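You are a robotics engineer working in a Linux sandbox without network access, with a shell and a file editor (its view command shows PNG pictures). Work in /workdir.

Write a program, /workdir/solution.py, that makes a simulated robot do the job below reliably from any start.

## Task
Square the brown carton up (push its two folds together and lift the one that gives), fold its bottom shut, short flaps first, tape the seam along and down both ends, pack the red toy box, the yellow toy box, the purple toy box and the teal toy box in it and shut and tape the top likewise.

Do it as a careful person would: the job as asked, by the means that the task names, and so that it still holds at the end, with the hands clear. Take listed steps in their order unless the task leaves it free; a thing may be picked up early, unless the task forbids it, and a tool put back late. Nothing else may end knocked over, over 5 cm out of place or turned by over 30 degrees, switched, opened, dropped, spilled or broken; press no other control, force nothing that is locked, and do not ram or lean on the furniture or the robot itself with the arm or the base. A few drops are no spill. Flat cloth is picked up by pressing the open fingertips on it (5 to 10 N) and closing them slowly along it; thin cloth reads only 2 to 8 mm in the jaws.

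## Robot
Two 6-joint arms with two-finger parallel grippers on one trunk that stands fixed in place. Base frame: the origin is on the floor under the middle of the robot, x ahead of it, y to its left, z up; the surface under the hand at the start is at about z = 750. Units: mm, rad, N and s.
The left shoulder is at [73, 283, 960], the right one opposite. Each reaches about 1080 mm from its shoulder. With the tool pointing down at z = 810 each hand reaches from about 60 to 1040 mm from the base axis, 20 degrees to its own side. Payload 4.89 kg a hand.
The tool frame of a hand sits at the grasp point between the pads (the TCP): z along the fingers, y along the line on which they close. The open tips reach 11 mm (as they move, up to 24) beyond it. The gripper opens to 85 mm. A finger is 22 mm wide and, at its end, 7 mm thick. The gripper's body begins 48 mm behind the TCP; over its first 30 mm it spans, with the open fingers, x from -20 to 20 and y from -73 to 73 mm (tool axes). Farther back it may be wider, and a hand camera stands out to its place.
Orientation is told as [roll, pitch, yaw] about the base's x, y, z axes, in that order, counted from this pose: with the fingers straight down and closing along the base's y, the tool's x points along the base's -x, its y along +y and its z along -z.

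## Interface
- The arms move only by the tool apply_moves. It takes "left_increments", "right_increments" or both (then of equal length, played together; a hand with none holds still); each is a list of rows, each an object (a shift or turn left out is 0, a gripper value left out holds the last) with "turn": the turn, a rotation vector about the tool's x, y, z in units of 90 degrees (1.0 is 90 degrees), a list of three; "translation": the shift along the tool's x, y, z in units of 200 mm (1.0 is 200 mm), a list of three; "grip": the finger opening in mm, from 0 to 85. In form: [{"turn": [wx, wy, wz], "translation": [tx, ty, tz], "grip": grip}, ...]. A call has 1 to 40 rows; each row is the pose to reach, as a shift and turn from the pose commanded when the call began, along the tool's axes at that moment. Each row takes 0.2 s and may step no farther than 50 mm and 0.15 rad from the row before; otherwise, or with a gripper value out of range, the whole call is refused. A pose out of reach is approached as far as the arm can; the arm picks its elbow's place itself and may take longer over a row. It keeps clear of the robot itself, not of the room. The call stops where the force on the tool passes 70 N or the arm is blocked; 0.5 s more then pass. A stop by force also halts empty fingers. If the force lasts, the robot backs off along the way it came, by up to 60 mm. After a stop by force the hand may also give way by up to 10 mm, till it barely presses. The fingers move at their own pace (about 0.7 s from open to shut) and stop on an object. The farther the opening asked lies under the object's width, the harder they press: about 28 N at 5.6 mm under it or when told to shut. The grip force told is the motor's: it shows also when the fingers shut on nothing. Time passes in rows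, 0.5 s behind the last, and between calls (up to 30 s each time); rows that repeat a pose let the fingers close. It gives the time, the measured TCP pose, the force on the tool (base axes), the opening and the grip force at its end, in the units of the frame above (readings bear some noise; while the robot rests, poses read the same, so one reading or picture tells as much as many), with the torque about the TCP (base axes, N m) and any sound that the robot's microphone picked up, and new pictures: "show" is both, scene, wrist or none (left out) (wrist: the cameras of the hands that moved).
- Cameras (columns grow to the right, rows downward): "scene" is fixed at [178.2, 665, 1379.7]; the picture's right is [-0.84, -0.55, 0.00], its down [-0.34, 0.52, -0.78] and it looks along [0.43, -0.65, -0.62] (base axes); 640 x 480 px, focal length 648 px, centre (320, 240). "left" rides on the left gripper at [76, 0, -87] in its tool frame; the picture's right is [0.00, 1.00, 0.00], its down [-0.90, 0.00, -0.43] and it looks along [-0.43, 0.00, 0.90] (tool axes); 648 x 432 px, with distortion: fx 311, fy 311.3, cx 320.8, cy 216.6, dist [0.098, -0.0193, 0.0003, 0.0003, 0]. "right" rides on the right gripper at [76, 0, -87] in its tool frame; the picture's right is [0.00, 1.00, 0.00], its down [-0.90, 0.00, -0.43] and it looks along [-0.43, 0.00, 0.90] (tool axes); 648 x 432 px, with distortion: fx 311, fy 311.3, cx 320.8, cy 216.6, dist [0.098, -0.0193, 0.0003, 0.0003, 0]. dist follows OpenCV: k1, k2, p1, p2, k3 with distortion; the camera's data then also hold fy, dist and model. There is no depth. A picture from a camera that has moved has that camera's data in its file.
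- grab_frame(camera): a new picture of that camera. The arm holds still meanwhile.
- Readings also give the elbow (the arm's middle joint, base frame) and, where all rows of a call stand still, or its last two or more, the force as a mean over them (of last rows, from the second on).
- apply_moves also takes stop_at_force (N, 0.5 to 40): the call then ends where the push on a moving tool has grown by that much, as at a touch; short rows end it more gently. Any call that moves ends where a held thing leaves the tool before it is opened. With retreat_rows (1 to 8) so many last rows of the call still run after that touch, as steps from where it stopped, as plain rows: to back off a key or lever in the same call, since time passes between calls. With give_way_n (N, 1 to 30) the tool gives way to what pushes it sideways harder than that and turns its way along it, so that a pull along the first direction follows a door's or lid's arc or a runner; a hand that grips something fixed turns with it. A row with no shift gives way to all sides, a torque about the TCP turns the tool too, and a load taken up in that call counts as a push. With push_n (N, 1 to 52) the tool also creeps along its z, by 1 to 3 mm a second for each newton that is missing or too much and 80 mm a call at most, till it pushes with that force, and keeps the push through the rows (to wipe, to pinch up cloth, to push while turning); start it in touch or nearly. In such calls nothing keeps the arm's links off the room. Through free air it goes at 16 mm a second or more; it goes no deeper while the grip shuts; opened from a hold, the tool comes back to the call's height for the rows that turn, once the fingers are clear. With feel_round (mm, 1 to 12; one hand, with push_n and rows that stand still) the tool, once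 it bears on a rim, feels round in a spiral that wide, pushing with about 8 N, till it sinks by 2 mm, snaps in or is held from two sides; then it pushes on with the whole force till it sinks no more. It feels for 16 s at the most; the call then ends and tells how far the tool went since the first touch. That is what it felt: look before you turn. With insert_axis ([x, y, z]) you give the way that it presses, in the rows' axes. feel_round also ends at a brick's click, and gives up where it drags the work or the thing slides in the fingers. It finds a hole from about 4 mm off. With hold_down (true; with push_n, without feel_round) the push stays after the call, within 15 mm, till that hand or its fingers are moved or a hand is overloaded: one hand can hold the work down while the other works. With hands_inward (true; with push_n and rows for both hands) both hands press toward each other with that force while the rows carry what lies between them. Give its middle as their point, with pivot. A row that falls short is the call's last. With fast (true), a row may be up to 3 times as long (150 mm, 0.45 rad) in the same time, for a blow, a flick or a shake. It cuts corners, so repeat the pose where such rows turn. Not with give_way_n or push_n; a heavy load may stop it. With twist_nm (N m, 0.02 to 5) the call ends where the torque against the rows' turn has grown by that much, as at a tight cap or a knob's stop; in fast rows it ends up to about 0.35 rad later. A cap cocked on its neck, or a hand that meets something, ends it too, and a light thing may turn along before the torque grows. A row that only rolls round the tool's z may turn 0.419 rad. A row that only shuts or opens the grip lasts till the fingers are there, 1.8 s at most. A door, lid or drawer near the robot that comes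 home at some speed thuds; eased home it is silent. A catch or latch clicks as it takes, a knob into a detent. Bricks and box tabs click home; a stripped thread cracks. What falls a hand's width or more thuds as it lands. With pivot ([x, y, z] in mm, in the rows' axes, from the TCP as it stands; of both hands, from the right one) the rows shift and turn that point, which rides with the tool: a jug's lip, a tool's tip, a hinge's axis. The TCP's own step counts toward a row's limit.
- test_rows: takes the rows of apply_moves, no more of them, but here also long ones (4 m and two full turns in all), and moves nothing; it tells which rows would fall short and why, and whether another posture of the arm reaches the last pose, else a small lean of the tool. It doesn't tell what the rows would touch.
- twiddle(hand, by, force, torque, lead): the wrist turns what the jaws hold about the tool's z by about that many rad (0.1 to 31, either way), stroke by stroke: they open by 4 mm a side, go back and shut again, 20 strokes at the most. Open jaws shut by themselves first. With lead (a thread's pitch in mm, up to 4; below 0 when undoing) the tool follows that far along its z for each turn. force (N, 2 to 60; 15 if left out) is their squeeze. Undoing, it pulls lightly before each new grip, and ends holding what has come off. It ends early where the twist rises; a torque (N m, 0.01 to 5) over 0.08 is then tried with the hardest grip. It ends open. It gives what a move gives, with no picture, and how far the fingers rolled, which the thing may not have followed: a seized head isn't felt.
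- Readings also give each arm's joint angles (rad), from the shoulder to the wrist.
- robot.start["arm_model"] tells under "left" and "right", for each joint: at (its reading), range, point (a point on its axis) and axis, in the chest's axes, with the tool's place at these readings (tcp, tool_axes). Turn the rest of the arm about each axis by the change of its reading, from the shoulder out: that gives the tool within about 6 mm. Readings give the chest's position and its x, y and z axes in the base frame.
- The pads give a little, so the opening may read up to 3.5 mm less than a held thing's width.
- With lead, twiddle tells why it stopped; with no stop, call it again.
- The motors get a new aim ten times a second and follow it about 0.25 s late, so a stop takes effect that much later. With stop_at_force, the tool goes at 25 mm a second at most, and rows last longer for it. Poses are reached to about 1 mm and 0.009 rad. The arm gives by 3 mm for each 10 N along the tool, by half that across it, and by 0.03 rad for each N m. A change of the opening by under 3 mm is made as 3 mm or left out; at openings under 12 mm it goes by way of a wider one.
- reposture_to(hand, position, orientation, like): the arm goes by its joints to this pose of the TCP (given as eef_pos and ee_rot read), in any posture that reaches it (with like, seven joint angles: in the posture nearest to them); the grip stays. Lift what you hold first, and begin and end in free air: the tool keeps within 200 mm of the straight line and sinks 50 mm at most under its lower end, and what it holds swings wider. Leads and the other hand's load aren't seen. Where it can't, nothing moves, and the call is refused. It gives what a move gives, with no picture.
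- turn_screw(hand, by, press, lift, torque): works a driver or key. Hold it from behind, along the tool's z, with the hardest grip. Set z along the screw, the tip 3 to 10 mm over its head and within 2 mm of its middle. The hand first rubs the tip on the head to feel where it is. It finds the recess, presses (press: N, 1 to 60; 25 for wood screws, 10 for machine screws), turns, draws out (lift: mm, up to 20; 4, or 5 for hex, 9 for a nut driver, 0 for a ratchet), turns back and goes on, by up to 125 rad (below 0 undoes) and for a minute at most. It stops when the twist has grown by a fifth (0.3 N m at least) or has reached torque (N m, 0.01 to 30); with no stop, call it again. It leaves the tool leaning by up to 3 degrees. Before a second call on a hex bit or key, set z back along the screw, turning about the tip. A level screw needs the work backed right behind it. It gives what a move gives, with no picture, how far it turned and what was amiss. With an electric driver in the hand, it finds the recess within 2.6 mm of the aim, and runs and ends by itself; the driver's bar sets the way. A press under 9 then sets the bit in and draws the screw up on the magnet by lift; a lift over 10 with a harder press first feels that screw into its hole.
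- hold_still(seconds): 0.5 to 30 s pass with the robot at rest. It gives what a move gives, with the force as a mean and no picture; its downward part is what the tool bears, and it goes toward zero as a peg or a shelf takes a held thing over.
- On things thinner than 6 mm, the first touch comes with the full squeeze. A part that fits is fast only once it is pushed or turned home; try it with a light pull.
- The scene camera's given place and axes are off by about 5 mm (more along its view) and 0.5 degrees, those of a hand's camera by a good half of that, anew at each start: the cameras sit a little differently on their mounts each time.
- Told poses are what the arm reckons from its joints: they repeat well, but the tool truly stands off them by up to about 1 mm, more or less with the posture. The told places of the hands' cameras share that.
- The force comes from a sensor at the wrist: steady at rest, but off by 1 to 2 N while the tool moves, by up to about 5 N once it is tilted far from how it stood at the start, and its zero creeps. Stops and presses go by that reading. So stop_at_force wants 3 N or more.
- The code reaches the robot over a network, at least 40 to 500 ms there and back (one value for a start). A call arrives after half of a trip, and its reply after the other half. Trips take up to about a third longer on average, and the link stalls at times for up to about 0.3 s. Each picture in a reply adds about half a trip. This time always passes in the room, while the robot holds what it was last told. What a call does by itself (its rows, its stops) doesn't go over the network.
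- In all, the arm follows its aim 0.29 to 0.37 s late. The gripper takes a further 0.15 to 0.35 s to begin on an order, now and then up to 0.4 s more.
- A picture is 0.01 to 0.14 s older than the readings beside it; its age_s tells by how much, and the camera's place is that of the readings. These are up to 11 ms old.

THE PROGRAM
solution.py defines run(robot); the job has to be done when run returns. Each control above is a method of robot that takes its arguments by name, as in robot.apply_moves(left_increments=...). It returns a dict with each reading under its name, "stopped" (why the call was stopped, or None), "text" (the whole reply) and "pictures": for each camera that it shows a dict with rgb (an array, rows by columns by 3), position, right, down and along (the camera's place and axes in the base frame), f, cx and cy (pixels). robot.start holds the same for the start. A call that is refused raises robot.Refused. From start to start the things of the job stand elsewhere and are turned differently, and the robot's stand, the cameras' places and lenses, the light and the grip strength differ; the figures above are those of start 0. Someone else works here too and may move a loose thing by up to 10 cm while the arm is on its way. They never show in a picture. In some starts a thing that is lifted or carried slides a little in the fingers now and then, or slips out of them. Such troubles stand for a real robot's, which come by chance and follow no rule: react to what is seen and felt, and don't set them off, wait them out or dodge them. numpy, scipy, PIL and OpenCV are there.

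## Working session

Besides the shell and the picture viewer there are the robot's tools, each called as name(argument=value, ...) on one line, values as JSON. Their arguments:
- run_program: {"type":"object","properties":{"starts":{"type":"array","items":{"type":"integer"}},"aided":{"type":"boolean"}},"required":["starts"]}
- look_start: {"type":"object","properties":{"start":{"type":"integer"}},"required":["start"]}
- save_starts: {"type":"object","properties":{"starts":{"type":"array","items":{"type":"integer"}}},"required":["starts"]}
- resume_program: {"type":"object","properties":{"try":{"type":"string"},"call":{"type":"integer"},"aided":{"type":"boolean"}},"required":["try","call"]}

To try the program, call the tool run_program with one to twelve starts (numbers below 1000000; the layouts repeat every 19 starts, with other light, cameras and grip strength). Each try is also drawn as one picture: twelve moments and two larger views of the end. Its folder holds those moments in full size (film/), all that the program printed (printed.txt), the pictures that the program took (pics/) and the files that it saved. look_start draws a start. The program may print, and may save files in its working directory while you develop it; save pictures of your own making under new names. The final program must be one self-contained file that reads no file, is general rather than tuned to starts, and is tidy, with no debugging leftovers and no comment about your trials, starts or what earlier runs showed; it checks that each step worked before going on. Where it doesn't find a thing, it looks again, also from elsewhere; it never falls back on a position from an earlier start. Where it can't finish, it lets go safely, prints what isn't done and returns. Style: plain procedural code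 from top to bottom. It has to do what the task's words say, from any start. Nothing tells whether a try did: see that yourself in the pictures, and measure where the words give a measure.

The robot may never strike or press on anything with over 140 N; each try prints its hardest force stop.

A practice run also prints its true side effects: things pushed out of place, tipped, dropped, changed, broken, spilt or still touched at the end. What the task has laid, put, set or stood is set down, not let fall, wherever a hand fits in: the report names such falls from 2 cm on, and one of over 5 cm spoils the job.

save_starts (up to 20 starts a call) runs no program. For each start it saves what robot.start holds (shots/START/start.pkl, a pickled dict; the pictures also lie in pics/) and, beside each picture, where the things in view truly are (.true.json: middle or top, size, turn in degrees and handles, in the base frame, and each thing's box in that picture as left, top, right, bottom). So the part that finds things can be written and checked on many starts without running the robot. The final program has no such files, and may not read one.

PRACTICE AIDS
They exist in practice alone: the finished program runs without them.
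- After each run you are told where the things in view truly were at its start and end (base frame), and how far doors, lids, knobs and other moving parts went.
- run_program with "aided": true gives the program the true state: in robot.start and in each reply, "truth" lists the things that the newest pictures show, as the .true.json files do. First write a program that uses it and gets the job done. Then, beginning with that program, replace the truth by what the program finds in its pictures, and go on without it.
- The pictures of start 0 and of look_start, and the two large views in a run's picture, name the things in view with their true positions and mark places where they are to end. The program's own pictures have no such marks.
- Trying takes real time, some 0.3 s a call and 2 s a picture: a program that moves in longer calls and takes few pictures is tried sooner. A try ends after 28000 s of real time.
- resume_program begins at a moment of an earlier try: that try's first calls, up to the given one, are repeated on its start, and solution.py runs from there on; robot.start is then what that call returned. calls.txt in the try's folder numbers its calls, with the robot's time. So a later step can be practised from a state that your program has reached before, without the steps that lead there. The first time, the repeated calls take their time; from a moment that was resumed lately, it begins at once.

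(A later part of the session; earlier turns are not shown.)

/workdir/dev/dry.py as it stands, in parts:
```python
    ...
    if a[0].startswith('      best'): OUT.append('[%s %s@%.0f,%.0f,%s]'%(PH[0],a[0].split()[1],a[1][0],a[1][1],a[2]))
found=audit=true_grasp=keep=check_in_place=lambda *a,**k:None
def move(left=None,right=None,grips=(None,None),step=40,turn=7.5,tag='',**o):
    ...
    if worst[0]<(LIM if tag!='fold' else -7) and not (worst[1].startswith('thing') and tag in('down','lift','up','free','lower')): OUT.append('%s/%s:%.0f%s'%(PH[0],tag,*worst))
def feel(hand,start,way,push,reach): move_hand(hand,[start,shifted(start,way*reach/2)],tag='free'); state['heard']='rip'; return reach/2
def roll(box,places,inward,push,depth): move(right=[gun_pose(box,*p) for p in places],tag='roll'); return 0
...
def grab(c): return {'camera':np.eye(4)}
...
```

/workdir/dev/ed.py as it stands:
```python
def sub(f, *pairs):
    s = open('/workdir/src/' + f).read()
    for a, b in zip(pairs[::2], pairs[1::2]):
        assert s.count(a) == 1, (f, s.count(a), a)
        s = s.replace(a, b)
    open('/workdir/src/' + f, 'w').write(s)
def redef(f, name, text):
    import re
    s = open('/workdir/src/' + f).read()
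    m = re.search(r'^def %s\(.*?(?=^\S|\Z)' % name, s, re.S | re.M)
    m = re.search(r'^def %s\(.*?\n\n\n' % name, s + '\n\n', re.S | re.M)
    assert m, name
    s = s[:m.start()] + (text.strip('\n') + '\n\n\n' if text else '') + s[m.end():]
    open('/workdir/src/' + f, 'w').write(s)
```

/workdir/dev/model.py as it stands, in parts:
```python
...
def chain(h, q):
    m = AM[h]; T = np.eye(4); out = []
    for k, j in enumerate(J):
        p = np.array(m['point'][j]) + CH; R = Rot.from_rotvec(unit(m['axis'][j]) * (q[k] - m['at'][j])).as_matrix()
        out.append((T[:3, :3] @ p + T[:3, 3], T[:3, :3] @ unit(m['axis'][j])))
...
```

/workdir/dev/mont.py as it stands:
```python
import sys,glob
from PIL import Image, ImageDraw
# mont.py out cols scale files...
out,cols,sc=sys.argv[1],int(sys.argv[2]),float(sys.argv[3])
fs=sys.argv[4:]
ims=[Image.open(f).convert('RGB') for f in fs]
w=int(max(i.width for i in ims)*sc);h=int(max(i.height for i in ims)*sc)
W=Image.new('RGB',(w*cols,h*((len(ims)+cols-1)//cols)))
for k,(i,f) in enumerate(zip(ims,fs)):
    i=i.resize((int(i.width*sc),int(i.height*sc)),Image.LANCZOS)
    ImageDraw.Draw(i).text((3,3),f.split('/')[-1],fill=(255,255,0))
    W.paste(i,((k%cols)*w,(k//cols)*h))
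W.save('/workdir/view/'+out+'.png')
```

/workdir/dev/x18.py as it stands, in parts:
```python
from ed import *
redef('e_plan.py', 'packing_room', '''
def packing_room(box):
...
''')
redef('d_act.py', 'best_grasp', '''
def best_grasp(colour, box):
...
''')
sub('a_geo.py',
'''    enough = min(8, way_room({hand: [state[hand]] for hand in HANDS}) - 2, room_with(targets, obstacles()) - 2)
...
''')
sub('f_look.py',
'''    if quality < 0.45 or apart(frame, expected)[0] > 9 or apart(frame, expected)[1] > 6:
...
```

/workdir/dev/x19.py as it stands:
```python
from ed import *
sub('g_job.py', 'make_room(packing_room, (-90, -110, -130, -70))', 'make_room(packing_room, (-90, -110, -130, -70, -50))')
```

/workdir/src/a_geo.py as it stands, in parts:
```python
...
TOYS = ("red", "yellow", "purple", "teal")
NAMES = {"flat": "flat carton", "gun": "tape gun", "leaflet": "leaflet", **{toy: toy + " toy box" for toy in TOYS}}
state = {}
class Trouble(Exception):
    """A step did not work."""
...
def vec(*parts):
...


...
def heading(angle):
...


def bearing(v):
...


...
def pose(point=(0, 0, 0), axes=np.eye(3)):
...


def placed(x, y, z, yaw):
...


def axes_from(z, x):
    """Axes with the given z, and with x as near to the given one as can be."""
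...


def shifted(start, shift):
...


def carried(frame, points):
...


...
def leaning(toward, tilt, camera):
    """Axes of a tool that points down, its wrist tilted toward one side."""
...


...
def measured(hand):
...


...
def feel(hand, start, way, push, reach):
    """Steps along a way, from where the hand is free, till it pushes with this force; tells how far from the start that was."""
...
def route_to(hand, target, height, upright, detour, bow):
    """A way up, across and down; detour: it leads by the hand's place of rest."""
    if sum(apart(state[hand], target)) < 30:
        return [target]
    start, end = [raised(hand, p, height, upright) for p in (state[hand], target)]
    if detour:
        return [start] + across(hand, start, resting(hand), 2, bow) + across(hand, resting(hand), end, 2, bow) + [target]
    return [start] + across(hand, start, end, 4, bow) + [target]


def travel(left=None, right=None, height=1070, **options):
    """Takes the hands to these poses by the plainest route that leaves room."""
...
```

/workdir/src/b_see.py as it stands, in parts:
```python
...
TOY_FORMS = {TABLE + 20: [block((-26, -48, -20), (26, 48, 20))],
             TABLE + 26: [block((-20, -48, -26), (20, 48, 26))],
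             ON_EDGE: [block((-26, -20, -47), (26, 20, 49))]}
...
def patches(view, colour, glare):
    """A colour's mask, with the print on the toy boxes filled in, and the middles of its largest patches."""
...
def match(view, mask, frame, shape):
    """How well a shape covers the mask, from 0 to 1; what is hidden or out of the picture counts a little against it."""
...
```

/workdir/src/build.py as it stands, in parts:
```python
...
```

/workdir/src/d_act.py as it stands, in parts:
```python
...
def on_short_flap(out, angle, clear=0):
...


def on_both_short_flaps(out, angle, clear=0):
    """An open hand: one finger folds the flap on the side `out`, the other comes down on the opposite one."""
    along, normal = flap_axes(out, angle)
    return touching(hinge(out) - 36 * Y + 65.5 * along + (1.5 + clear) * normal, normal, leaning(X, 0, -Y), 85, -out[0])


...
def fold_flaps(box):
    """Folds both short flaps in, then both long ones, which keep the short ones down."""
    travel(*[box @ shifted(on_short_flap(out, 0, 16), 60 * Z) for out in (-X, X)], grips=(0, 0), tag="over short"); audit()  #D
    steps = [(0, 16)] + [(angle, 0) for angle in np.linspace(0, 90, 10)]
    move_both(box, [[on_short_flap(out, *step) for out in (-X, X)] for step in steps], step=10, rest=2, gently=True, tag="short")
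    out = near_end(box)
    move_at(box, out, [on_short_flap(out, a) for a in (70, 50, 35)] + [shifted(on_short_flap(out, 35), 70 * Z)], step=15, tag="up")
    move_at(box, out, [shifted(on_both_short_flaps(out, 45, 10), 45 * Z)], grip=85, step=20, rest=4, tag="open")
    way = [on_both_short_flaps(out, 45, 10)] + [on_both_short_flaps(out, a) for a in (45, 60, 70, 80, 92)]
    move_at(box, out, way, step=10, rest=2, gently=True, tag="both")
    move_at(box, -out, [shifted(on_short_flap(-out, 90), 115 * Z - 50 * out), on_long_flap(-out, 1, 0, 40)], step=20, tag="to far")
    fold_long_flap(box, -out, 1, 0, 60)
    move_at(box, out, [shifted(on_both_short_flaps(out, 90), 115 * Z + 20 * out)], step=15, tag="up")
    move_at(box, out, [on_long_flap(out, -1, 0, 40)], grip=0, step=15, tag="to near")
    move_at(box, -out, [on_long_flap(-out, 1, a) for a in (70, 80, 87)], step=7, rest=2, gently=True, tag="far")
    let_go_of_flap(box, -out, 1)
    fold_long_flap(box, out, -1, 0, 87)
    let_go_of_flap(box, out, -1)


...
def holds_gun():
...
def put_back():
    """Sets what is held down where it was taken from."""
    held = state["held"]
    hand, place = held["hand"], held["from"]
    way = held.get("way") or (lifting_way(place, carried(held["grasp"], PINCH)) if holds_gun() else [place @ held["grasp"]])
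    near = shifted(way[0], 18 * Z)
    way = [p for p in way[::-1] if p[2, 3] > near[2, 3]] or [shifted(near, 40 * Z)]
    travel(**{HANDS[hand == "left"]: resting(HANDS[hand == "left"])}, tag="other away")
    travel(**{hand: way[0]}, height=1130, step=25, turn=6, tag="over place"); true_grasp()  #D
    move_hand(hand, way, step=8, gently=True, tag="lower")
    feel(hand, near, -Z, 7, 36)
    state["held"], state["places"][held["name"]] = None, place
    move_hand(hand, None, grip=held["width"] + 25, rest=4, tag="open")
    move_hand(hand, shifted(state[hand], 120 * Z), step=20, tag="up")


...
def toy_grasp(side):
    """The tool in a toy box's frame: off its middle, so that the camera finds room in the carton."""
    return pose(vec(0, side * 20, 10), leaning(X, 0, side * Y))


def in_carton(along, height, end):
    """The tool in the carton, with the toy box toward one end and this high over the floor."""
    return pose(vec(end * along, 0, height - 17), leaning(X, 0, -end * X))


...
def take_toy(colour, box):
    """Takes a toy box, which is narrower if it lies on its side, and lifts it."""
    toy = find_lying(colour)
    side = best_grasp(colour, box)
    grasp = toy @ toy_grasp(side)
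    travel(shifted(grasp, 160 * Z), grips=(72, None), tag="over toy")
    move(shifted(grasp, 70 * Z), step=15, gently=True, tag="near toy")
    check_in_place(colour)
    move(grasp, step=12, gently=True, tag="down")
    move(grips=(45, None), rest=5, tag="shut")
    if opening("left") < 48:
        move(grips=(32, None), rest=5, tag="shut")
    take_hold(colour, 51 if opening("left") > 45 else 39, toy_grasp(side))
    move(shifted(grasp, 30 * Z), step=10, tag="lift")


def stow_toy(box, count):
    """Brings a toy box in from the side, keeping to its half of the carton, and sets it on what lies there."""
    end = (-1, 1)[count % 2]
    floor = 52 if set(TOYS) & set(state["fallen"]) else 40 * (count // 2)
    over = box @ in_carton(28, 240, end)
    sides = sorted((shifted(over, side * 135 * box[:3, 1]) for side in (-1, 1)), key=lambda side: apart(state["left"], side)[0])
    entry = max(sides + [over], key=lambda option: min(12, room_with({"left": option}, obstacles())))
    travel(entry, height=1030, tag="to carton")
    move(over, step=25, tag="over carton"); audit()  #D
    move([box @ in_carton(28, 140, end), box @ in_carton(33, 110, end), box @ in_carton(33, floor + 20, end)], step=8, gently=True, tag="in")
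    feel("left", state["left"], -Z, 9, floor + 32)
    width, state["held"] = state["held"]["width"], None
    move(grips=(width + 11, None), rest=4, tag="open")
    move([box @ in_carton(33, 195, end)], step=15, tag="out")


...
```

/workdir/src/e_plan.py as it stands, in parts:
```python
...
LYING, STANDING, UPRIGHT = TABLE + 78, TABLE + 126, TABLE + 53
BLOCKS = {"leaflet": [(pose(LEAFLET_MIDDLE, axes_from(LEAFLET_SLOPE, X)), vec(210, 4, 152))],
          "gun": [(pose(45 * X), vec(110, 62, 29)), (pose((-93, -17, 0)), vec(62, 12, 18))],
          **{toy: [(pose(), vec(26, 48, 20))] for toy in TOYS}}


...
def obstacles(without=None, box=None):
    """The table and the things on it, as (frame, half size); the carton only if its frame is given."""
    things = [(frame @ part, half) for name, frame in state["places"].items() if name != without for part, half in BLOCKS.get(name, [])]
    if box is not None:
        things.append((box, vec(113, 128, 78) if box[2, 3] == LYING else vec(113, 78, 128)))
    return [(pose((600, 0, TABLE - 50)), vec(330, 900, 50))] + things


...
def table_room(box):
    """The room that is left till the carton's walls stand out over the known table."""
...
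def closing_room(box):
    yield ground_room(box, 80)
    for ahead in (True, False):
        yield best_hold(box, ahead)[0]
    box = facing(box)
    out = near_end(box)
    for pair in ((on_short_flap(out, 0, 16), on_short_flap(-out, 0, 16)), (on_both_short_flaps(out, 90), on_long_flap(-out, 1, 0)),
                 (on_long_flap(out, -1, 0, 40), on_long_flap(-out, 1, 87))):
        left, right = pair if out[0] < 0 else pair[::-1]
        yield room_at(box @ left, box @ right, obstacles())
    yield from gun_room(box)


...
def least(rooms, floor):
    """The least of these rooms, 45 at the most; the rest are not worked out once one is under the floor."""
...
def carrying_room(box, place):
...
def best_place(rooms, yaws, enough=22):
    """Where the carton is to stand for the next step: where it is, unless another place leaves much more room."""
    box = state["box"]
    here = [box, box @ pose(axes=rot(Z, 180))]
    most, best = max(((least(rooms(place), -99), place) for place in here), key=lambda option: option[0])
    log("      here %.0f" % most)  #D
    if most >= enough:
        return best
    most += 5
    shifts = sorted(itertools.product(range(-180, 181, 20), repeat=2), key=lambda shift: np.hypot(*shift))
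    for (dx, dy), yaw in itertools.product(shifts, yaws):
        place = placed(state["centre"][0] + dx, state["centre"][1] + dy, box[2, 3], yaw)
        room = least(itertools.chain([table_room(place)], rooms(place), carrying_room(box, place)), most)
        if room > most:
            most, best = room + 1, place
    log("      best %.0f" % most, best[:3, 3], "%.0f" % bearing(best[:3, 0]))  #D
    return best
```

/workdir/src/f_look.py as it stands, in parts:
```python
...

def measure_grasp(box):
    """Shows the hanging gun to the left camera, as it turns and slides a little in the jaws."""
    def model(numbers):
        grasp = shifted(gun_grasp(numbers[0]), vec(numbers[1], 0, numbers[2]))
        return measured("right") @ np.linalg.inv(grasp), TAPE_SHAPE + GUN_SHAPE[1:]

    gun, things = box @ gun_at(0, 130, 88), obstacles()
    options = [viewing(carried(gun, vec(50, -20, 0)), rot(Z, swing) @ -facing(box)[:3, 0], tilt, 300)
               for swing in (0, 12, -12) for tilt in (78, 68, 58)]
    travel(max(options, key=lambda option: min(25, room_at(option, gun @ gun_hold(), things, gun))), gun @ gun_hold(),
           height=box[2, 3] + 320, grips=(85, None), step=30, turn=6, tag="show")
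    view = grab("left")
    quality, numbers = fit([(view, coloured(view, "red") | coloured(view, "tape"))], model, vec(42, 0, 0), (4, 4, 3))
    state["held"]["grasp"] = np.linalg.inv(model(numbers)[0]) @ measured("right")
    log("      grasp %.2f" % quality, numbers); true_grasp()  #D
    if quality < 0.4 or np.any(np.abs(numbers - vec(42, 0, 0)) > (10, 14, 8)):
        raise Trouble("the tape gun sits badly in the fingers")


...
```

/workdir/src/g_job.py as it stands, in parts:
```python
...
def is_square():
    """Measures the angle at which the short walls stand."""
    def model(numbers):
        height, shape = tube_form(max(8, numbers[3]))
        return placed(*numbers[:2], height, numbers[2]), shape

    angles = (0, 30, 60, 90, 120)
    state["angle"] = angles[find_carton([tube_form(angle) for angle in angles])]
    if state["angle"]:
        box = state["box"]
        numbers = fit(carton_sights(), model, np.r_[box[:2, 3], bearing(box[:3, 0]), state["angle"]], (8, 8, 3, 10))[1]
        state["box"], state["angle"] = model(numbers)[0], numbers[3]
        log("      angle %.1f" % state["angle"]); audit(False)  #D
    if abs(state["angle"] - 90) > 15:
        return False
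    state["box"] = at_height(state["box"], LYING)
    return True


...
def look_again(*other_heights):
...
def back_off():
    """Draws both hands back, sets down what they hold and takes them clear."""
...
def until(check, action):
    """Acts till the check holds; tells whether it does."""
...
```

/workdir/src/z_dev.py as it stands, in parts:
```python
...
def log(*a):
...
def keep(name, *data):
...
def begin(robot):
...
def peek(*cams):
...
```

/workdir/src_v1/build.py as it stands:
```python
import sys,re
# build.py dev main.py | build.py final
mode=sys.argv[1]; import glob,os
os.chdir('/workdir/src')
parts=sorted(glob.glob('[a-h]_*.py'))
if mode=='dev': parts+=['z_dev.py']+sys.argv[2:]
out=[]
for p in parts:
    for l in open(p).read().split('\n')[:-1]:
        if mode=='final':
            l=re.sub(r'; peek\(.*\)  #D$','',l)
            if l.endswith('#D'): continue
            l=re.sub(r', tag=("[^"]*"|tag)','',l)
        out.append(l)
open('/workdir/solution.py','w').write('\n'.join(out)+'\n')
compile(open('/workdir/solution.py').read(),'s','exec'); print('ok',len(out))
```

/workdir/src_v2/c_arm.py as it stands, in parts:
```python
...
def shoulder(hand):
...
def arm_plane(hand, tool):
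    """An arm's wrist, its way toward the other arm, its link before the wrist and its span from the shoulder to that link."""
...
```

View /workdir/view/a.png

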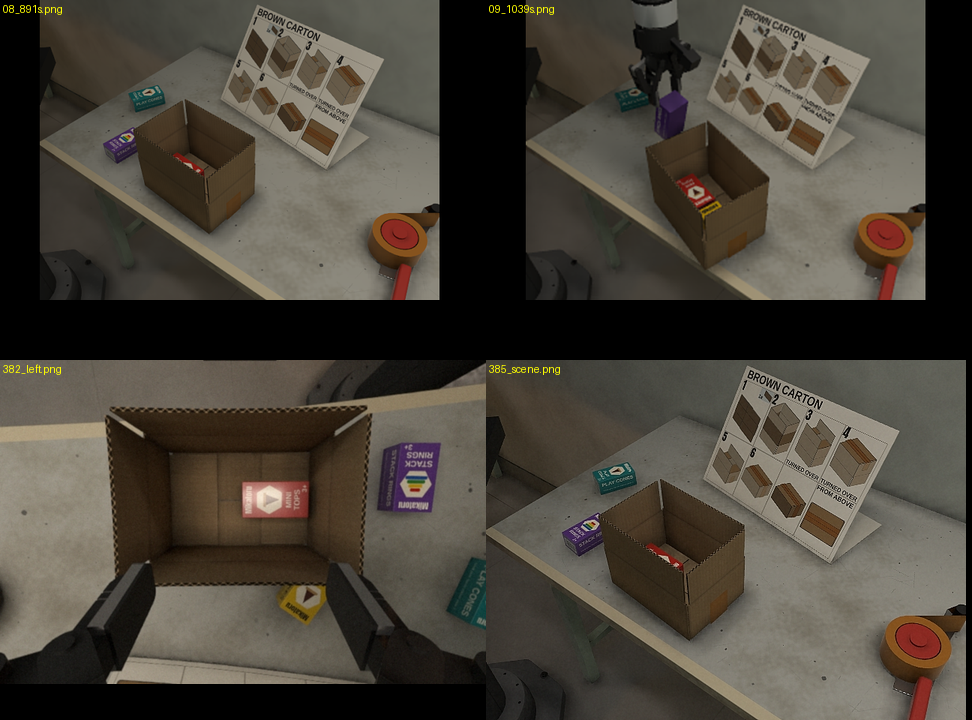

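```bash
cd /workdir/dev; cat > x20.py <<'EOF'
from ed import *
redef('a_geo.py', 'raised', '''
def raised(hand, target, other, height, upright):
    """A pose over the target. Where the arm does not reach so far, it is drawn toward the way's other end or the shoulder."""
    axes = axes_from(-Z, target[:3, 0]) if upright else target[:3, :3]
    result = pose(target[:3, 3] + Z * max(0, height - target[2, 3]), axes)
    while np.linalg.norm(arm_plane(hand, result)[3]) > 800:
        along, inward = [heading(bearing(point - result[:3, 3])) for point in (other[:3, 3], shoulder(hand))]
        result = shifted(result, 8 * (along if along @ inward > 0.5 else inward))
    return result
''')
sub('a_geo.py', 'start, end = [raised(hand, p, height, upright) for p in (state[hand], target)]',
    'start, end = raised(hand, state[hand], target, height, upright), raised(hand, target, state[hand], height, upright)')
sub('e_plan.py', '''    most += 5
    shifts = sorted(itertools.product(range(-180, 181, 20), repeat=2), key=lambda shift: np.hypot(*shift))
    for (dx, dy), yaw in itertools.product(shifts, yaws):
        place = placed(state["centre"][0] + dx, state["centre"][1] + dy, box[2, 3], yaw)
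        room = least(itertools.chain([table_room(place)], rooms(place), carrying_room(box, place)), most)
        if room > most:
            most, best = room + 1, place
''', '''    most, (x, y) = most + 5, state["centre"]
    for steps in (range(-180, 181, 20), range(-14, 15, 7)):
        shifts = sorted(itertools.product(steps, repeat=2), key=lambda shift: np.hypot(*shift))
        for (dx, dy), yaw in itertools.product(shifts, yaws):
            place = placed(x + dx, y + dy, box[2, 3], yaw)
            room = least(itertools.chain([table_room(place)], rooms(place), carrying_room(box, place)), most)
            if room > most:
                most, best = room + 1, place
        (x, y), yaws = best[:2, 3], bearing(best[:3, 0]) + vec(0, -6, 6)
''',
'''    for pair in ((on_short_flap(out, 0, 16), on_short_flap(-out, 0, 16)), (on_both''',
'''    for pair in ((over_short_flap(out), over_short_flap(-out)), (on_both''')
sub('d_act.py', '''def on_both_short_flaps(out''', '''def over_short_flap(out):
    return shifted(on_short_flap(out, 0, 16), 35 * Z)


def on_both_short_flaps(out''',
'travel(*[box @ shifted(on_short_flap(out, 0, 16), 60 * Z) for out in (-X, X)]', 'travel(*[box @ over_short_flap(out) for out in (-X, X)]',
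'vec(0, side * 20, 10)', 'vec(0, side * 20, 5)',
'vec(end * along, 0, height - 17)', 'vec(end * along, 0, height - 22)',
'''    travel(entry, height=1030, tag="to carton")
''', '''    travel(entry, height=1055, tag="to carton")
    check_toy_in_hand()
''',
'''    feel("left", state["left"], -Z, 9, floor + 32)
''', '''    if feel("left", state["left"], -Z, 9, floor + 32) < 10:
        raise Trouble("the toy box does not go down to its place")
''',
'''    near = shifted(way[0], 18 * Z)
''', '''    clear = 18 if holds_gun() else 90
    near = shifted(way[0], clear * Z)
''',
'''    feel(hand, near, -Z, 7, 36)
    state["held"], state["places"][held["name"]] = None, place
''', '''    if feel(hand, near, -Z, 7, clear + 18) < clear - 12:
        state["fallen"][held["name"]] = place
    state["held"], state["places"][held["name"]] = None, place
''',
'travel(shifted(grasp, 160 * Z)', 'travel(shifted(grasp, 165 * Z)')
sub('f_look.py', '''def measure_grasp(box):''', '''def check_toy_in_hand():
    """Sees whether the toy box still lies level between the fingers."""
    held, view = state["held"], grab("left")
    frame, shape = measured("left") @ np.linalg.inv(held["grasp"]), TOY_FORMS[held["from"][2, 3]]
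    quality = max(match(view, patches(view, held["name"], glare)[0], frame, shape) for glare in (False, True))
    keep("hand", held, frame, view); log("      in hand %.2f" % quality)  #D
    if quality < 0.3:
        raise Trouble("the %s has slid in the fingers" % NAMES[held["name"]])


def measure_grasp(box):''')
sub('g_job.py', '''        return False
    box = state["box"]
    for tilt, sides''', '''        return False
    look_again()
    box = state["box"]
    for tilt, sides''')
EOF
python3 x20.py; cd ../src; cat > t6.py <<'EOF'
def run(robot):
    begin(robot)
    state["box"] = placed(634, -156, UPRIGHT, -50)
    toy = placed(451, 15, 770, 129); side = -1 if (carried(toy, 20 * Y)[0] < 451) else 1
    state["held"] = {"hand": "left", "name": "purple", "width": 51, "grasp": pose(vec(0, side * 20, 10), leaning(X, 0, side * Y)), "from": toy}
    del state["places"]["purple"]
    peek("left", "scene")
    try: check_toy_in_hand(); stow_toy(state["box"], 2)
    except Trouble as t: log("TROUBLE", t); back_off()
    for toy in TOYS[2:]:
        log("RESULT", toy, until(partial(is_packed, toy), partial(pack, toy)))
    peek("scene", "left")
EOF
ls ../runs/079_start79/*.pkl | tr '\n' ' '; python3 build.py dev t6.py ../runs/079_start79/state_374.pkl
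```

```text
../runs/079_start79/pack_337.pkl ../runs/079_start79/pack_374.pkl ../runs/079_start79/pack_407.pkl ../runs/079_start79/state_125.pkl ../runs/079_start79/state_16.pkl ../runs/079_start79/state_222.pkl ../runs/079_start79/state_224.pkl ../runs/079_start79/state_273.pkl ../runs/079_start79/state_337.pkl ../runs/079_start79/state_374.pkl ../runs/079_start79/state_407.pkl ../runs/079_start79/state_44.pkl ../runs/079_start79/state_72.pkl ../runs/079_start79/tape_125.pkl ../runs/079_start79/tape_222.pkl ok 1837
```

resume_program(try="079_start79", call=394)

```text
start 79: the program ran to its end; ended at 1477 s after 191 calls; force stops 0; side effects: none; picture: runs/080_start79/film.png
truly, at the start (base frame, mm): brown carton middle [775.0, -152.0, 752.0], turned -75.0 degrees; red toy box middle [541.0, 104.0, 770.0], turned -135.0 degrees; brown carton inside top [732.0, -164.0, 828.0], turned -75.0 degrees; yellow toy box middle [677.0, 7.0, 770.0], turned -73.0 degrees; purple toy box middle [452.0, 15.0, 770.0], turned -52.0 degrees; teal toy box middle [504.0, 224.0, 770.0], turned -70.0 degrees; brown carton front bottom flap middle [689.0, -176.0, 752.0], turned to 0.0 degrees (shut 90.0, open 0.0); brown carton left bottom flap middle [684.0, -141.0, 758.0], turned to 0.0 degrees (shut 90.0, open 0.0); brown carton back bottom flap middle [729.0, -320.0, 761.0], turned to 0.0 degrees (shut 90.0, open 0.0); leaflet middle [926.0, 88.0, 883.0], turned -56.0 degrees; brown carton right bottom flap middle [742.0, -353.0, 754.0], turned to -0.0 degrees (shut 90.0, open 0.0); brown carton left wall middle [765.0, -118.0, 758.0], turned to 2.0 degrees (shut 90.0, open 0.0); brown carton back wall middle [814.0, -297.0, 761.0], turned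 to 178.0 degrees (shut 90.0, open 0.0); brown carton right wall middle [824.0, -331.0, 754.0], turned to 2.0 degrees (shut 90.0, open 0.0)
truly, at the end (base frame, mm): brown carton middle [748.0, -144.0, 803.0], turned -110.0 degrees; red toy box middle [694.0, -68.0, 777.0], turned 161.0 degrees; yellow toy box middle [657.0, -169.0, 777.0], turned -19.0 degrees; purple toy box middle [695.0, -69.0, 817.0], turned -20.0 degrees; teal toy box middle [658.0, -169.0, 817.0], turned -20.0 degrees; brown carton back top flap middle [604.0, -92.0, 891.0], turned to 1.0 degrees (shut 90.0, open 0.0); brown carton front top flap middle [748.0, -144.0, 892.0], turned to 0.1 degrees (shut 90.0, open 0.0); brown carton right top flap middle [639.0, -223.0, 888.0], turned to -0.0 degrees (shut 90.0, open 0.0); brown carton left top flap middle [713.0, -13.0, 888.0], turned to 1.4 degrees (shut 90.0, open 0.0); brown carton back wall middle [604.0, -92.0, 802.0], turned to 89.8 degrees (shut 90.0, open 0.0); brown carton right wall middle [639.0, -223.0, 803.0], turned to 90.2 degrees (shut 90.0, open 0.0); brown carton left wall middle [714.0, -12.0, 803.0], turned to 90.2 degrees (shut 90.0, open 0.0); brown carton back bottom flap middle [640.0, -105.0, 752.0], turned to 89.8 degrees (shut 90.0, open 0.0); brown carton front bottom flap middle [713.0, -131.0, 752.0], turned to 89.8 degrees (shut 90.0, open 0.0); brown carton right bottom flap middle [652.0, -187.0, 756.0], turned to 89.7 degrees (shut 90.0, open 0.0); brown carton left bottom flap middle [701.0, -48.0, 756.0], turned to 89.7 degrees (shut 90.0, open 0.0)
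truly, parts that move: brown carton front bottom flap turns from 90 (shut) to 0 (open) degrees: 0 at the start, 0 to 90.3 on the way, 89.8 at the end; brown carton left bottom flap turns from 90 (shut) to 0 (open) degrees: 0 at the start, 0 to 90.7 on the way, 89.7 at the end; brown carton back bottom flap turns from 90 (shut) to 0 (open) degrees: 0 at the start, -0.1 to 90.3 on the way, 89.8 at the end; brown carton right bottom flap turns from 90 (shut) to 0 (open) degrees: -0 at the start, -0 to 90.8 on the way, 89.7 at the end; brown carton left wall turns from 90 (shut) to 0 (open) degrees: 2 at the start, 2 to 135 on the way, 90.2 at the end; brown carton back wall turns from 90 (shut) to 0 (open) degrees: 178 at the start, 45 to 178 on the way, 89.8 at the end; brown carton right wall turns from 90 (shut) to 0 (open) degrees: 2 at the start, 2 to 135 on the way, 90.2 at the end; brown carton left top flap turns from 90 (shut) to 0 (open) degrees: 0 at the start, 0 to 4.1 on the way, 1.4 at the end
Trouble: the teal toy box slipped out of the fingers
```

```bash
cd /workdir; f=runs/080_start79/log.txt; grep -v "lookout\|look down\|look at carton\|shut\|lift\|near toy\|over toy\| open\| out \|beside\|near\|squeeze\|set down\|loose" $f | cut -c1-110 | head -60; python3 dev/mont.py a 3 0.55 $(ls runs/080_start79/pics/*left.png | head -1) $(ls runs/080_start79/pics/*scene.png | head -1) runs/080_start79/film/0[3-6]*.png
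```

```text
      in hand 0.35
#376 t1038 to carton | L 719,-48,1021 F0,0,-1 w51
      in hand 0.35
#378 t1041 over carton | L 616,-134,1021 F2,0,-2 w51
#380 t1051 in | L 614,-131,851 e10/0.6 F0,2,17 w51
#381 t1052 free | L 614,-131,851 e10/0.6 F-0,2,17 w51
#382 t1054 free | L 613,-132,851 F2,-0,2 w51
      felt 9.4 at -3.3
TROUBLE the toy box does not go down to its place
#386 t1061  | R 320,-580,1165 F0,-0,-0 w85
#387 t1063  | L 613,-131,889 F1,-1,-2 w51
#388 t1065 other away | R 320,-580,1121 F0,0,-0 w85
#391 t1081 over place | L 466,27,910 F2,-0,-1 w51
#392 t1083 lower | L 466,27,910 F1,-1,-1 w51
#393 t1085 free | L 466,27,870 F1,-0,-2 w51
      felt 7.8 at 22.3
#407 t1110 up | L 466,27,967 F2,-0,-1 w76
#409 t1117  | L 319,580,1119 F1,-1,-1 w76 | R 320,-580,1121 F0,-0,-0 w85
      carton 0 0.87/911
      carton 0 0.97/733
      here -83
      best 46 [ 675.4 -116.6  803. ] -110
#424 t1154 turn | L 716,10,822 F1,5,-3 w0 | R 624,-242,819 e5/0.7 F-1,-5,-1 w0 TXT the left forearm leant on s
#427 t1161 free | L 728,45,862 F-1,-0,-2 w0 | R 611,-276,861 e3/0.3 F0,0,-0 w0
      carton 0 0.97/739
      found purple 0.97 478,4,130 
      found purple 0.95 478,4,130 
#435 t1178 to tip | L 478,4,912 F1,0,-1 w85 | R 320,-580,1120 F1,-0,-0 w85
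#436 t1182 down | L 478,4,832 F2,0,-1 w85
#438 t1190 tip | L 537,54,820 F-1,-2,-2 w39
#440 t1196 off | L 580,91,941 F-1,-2,-3 w75
      found purple 0.94 537,53,131 
      found purple 0.97 535,52,131 
      found purple 0.97 536,53,131 
#449 t1220 down | L 520,39,775 F1,1,-0 w72
#452 t1228 to carton | L 559,-46,1021 F2,0,-2 w51
      in hand 0.88
#454 t1230 over carton | L 685,-92,1021 F1,0,-2 w51
#456 t1239 in | L 687,-88,853 F2,1,-2 w51
#457 t1241 free | L 687,-88,853 F2,0,-2 w51
      felt 8.9 at 35.4
      carton 0 0.96/723
      inside 4823
RESULT purple True
      carton 0 0.96/724
      here 44
      found teal 0.94 504,226,110 
      found teal 0.96 503,223,110 
#497 t1328 down | L 522,233,774 F1,1,-1 w72
#500 t1336 to carton | L 531,80,1055 F1,1,-1 w45 STOP row 13 (left hand): the held thing left the tool; [sync]
#501 t1338  | R 319,-580,1165 F0,1,0 w85
#502 t1339  | L 530,80,1100 F2,-0,-2 w45
#504 t1346  | L 320,580,1120 F1,-0,-1 w45 | R 320,-580,1120 F0,0,0 w85
      carton 0 0.96/723
      inside 0
      inside 0
      inside 0
      found teal 0.94 510,121,123 
      found teal 0.95 510,121,122 
      carton 0 0.96/723
```

View /workdir/view/a.png

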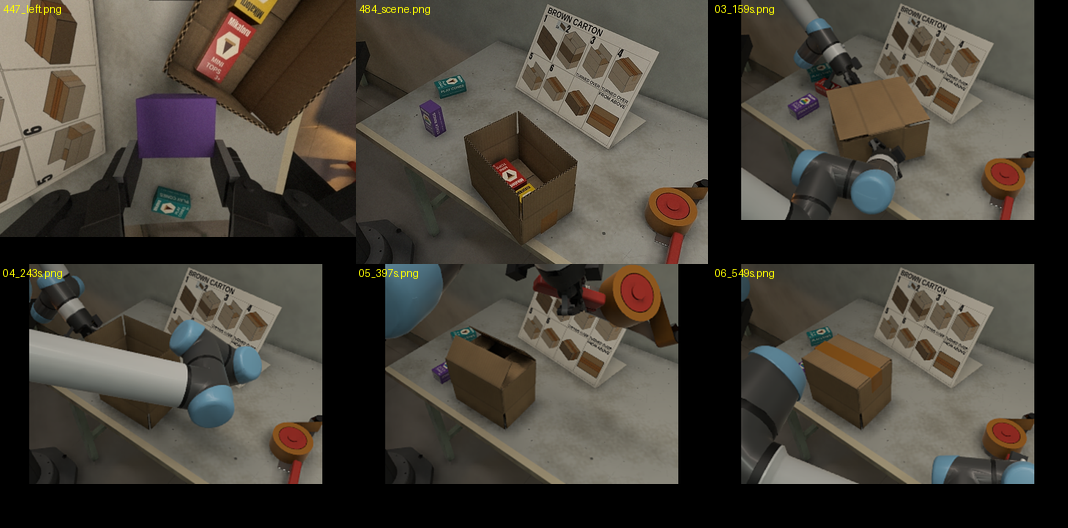

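```bash
cd /workdir; grep -h "leant" runs/078*/log.txt runs/079*/log.txt runs/080*/log.txt | cut -c1-220; grep -B7 -A3 "#424" runs/080_start79/log.txt | cut -c1-130; grep "in hand" runs/080_start79/log.txt; sed -i 's/if quality < 0.3:/if quality < 0.6:/' src/f_look.py; grep -n "quality < 0.6" src/*.py
```

```text
#422 t1148 near | L 616,-150,819 e6/0.5 F1,2,-1 w0 | R 750,-398,811 e3/0.4 F1,1,-1 w0 TXT the left forearm leant on something, up to 48 N
#423 t1150 squeeze | L 619,-156,818 e6/0.4 F-3,8,2 w0 | R 746,-392,811 e5/0.5 F5,-5,-2 w0 TXT the left forearm leant on something, up to 46 N
#424 t1154 turn | L 716,10,822 F1,5,-3 w0 | R 624,-242,819 e5/0.7 F-1,-5,-1 w0 TXT the left forearm leant on something, up to 33 N
#418 t1134 look at carton | L 548,-126,1003 F-0,1,-1 w85 | R 738,-472,1001 e2/0.3 F2,0,0 w85
      carton 0 0.97/733
      here -83
      best 46 [ 675.4 -116.6  803. ] -110
#421 t1143 beside | L 601,-124,862 F1,1,-1 w0 | R 764,-424,860 e3/0.3 F2,1,-0 w0
#422 t1148 near | L 616,-150,819 e6/0.5 F1,2,-1 w0 | R 750,-398,811 e3/0.4 F1,1,-1 w0 TXT the left forearm leant on something, up 
#423 t1150 squeeze | L 619,-156,818 e6/0.4 F-3,8,2 w0 | R 746,-392,811 e5/0.5 F5,-5,-2 w0 TXT the left forearm leant on something,
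#424 t1154 turn | L 716,10,822 F1,5,-3 w0 | R 624,-242,819 e5/0.7 F-1,-5,-1 w0 TXT the left forearm leant on something, up to 33 N
#425 t1156 set down | L 715,10,813 e2/0.3 F1,4,1 w0 | R 624,-242,810 e4/0.4 F-1,-6,4 w0
#426 t1159 loose | L 718,17,813 F-2,0,-1 w0 | R 622,-248,811 e3/0.4 F1,-0,0 w0
#427 t1161 free | L 728,45,862 F-1,-0,-2 w0 | R 611,-276,861 e3/0.3 F0,0,-0 w0
      in hand 0.35
      in hand 0.35
      in hand 0.88
      in hand 0.88
src/f_look.py:122:    if quality < 0.6:
```

```bash
cd /workdir/dev; cat > x21.py <<'EOF'
from ed import *
sub('d_act.py', '''    if feel(hand, near, -Z, 7, clear + 18) < clear - 12:
        state["fallen"][held["name"]] = place
    state["held"], state["places"][held["name"]] = None, place
''', '''    lies_level = feel(hand, near, -Z, 7, clear + 18) > clear - 12
    state["held"], state["places" if lies_level else "fallen"][held["name"]] = None, place
''')
sub('e_plan.py', '''          "gun": [(pose(45 * X), vec(110, 62, 29)), (pose((-93, -17, 0)), vec(62, 12, 18))],
          **{toy: [(pose(), vec(26, 48, 20))] for toy in TOYS}}
''', '''          "gun": [(pose(45 * X), vec(110, 62, 29)), (pose((-93, -17, 0)), vec(62, 12, 18))]}
''',
'''    things = [(frame @ part, half) for name, frame in state["places"].items() if name != without for part, half in BLOCKS.get(name, [])]
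''', '''    places = {name: frame for name, frame in state["places"].items() if name != without}
    things = [(frame @ part, half) for name, frame in places.items() for part, half in BLOCKS.get(name, [])]
    things += [(frame, TOY_FORMS[frame[2, 3]][0].max(0)) for name, frame in places.items() if name in TOYS]
''')
EOF
python3 x21.py; cd ..; sed -i 's/^found=audit=true_grasp=keep=check_in_place=/found=audit=true_grasp=keep=check_in_place=check_toy_in_hand=/; s/return reach\/2$/return reach-14/' dev/dry.py; time python3 dev/dry.py 0 v 3 16 10 13 2>&1 | cut -c1-420
```

```text
3 (58s): [sq 3] [roll1 30@674,-164,-80] [fold1 27@627,-150,135] [roll2 21@667,-190,-70] [roll3 27@667,-190,-70] [red 24@634,-164,-50] [fold2 17@681,-130,135] [tape2 21@681,-130,135]
16 (64s): [sq -90] [sq 32@794,-206,-70] DRAG [roll1 19@754,-213,-90] [fold1 24@674,-200,144] [roll2 16@734,-133,-80] [roll3 20@734,-133,100] [red 15@694,-140,-110] [yellow 29@674,-160,-130] [fold2 22@687,-100,135] [tape2 26@687,-100,135]
10 (45s): [sq 4] [roll1 20@401,-245,-70] [fold1 14@461,-305,-120] [tape1 18@461,-305,-120] tape1/lean:-2arms [roll2 20@401,-225,-70] [roll3 24@401,-225,110] [fold2 25@401,-65,-110] tape2/lean:-2arms
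13 (50s): [sq 9] [roll1 20@421,-139,-80] [fold1 26@461,-139,-120] tape1/lean:-2arms [roll2 32@501,-106,-90] [fold2 26@461,-139,-120] tape2/lean:-2arms
real	1m54.640s
user	3m35.954s
sys	0m0.080s
```

```bash
cd /workdir/src; python3 build.py dev -
```

```text
ok 1825
```

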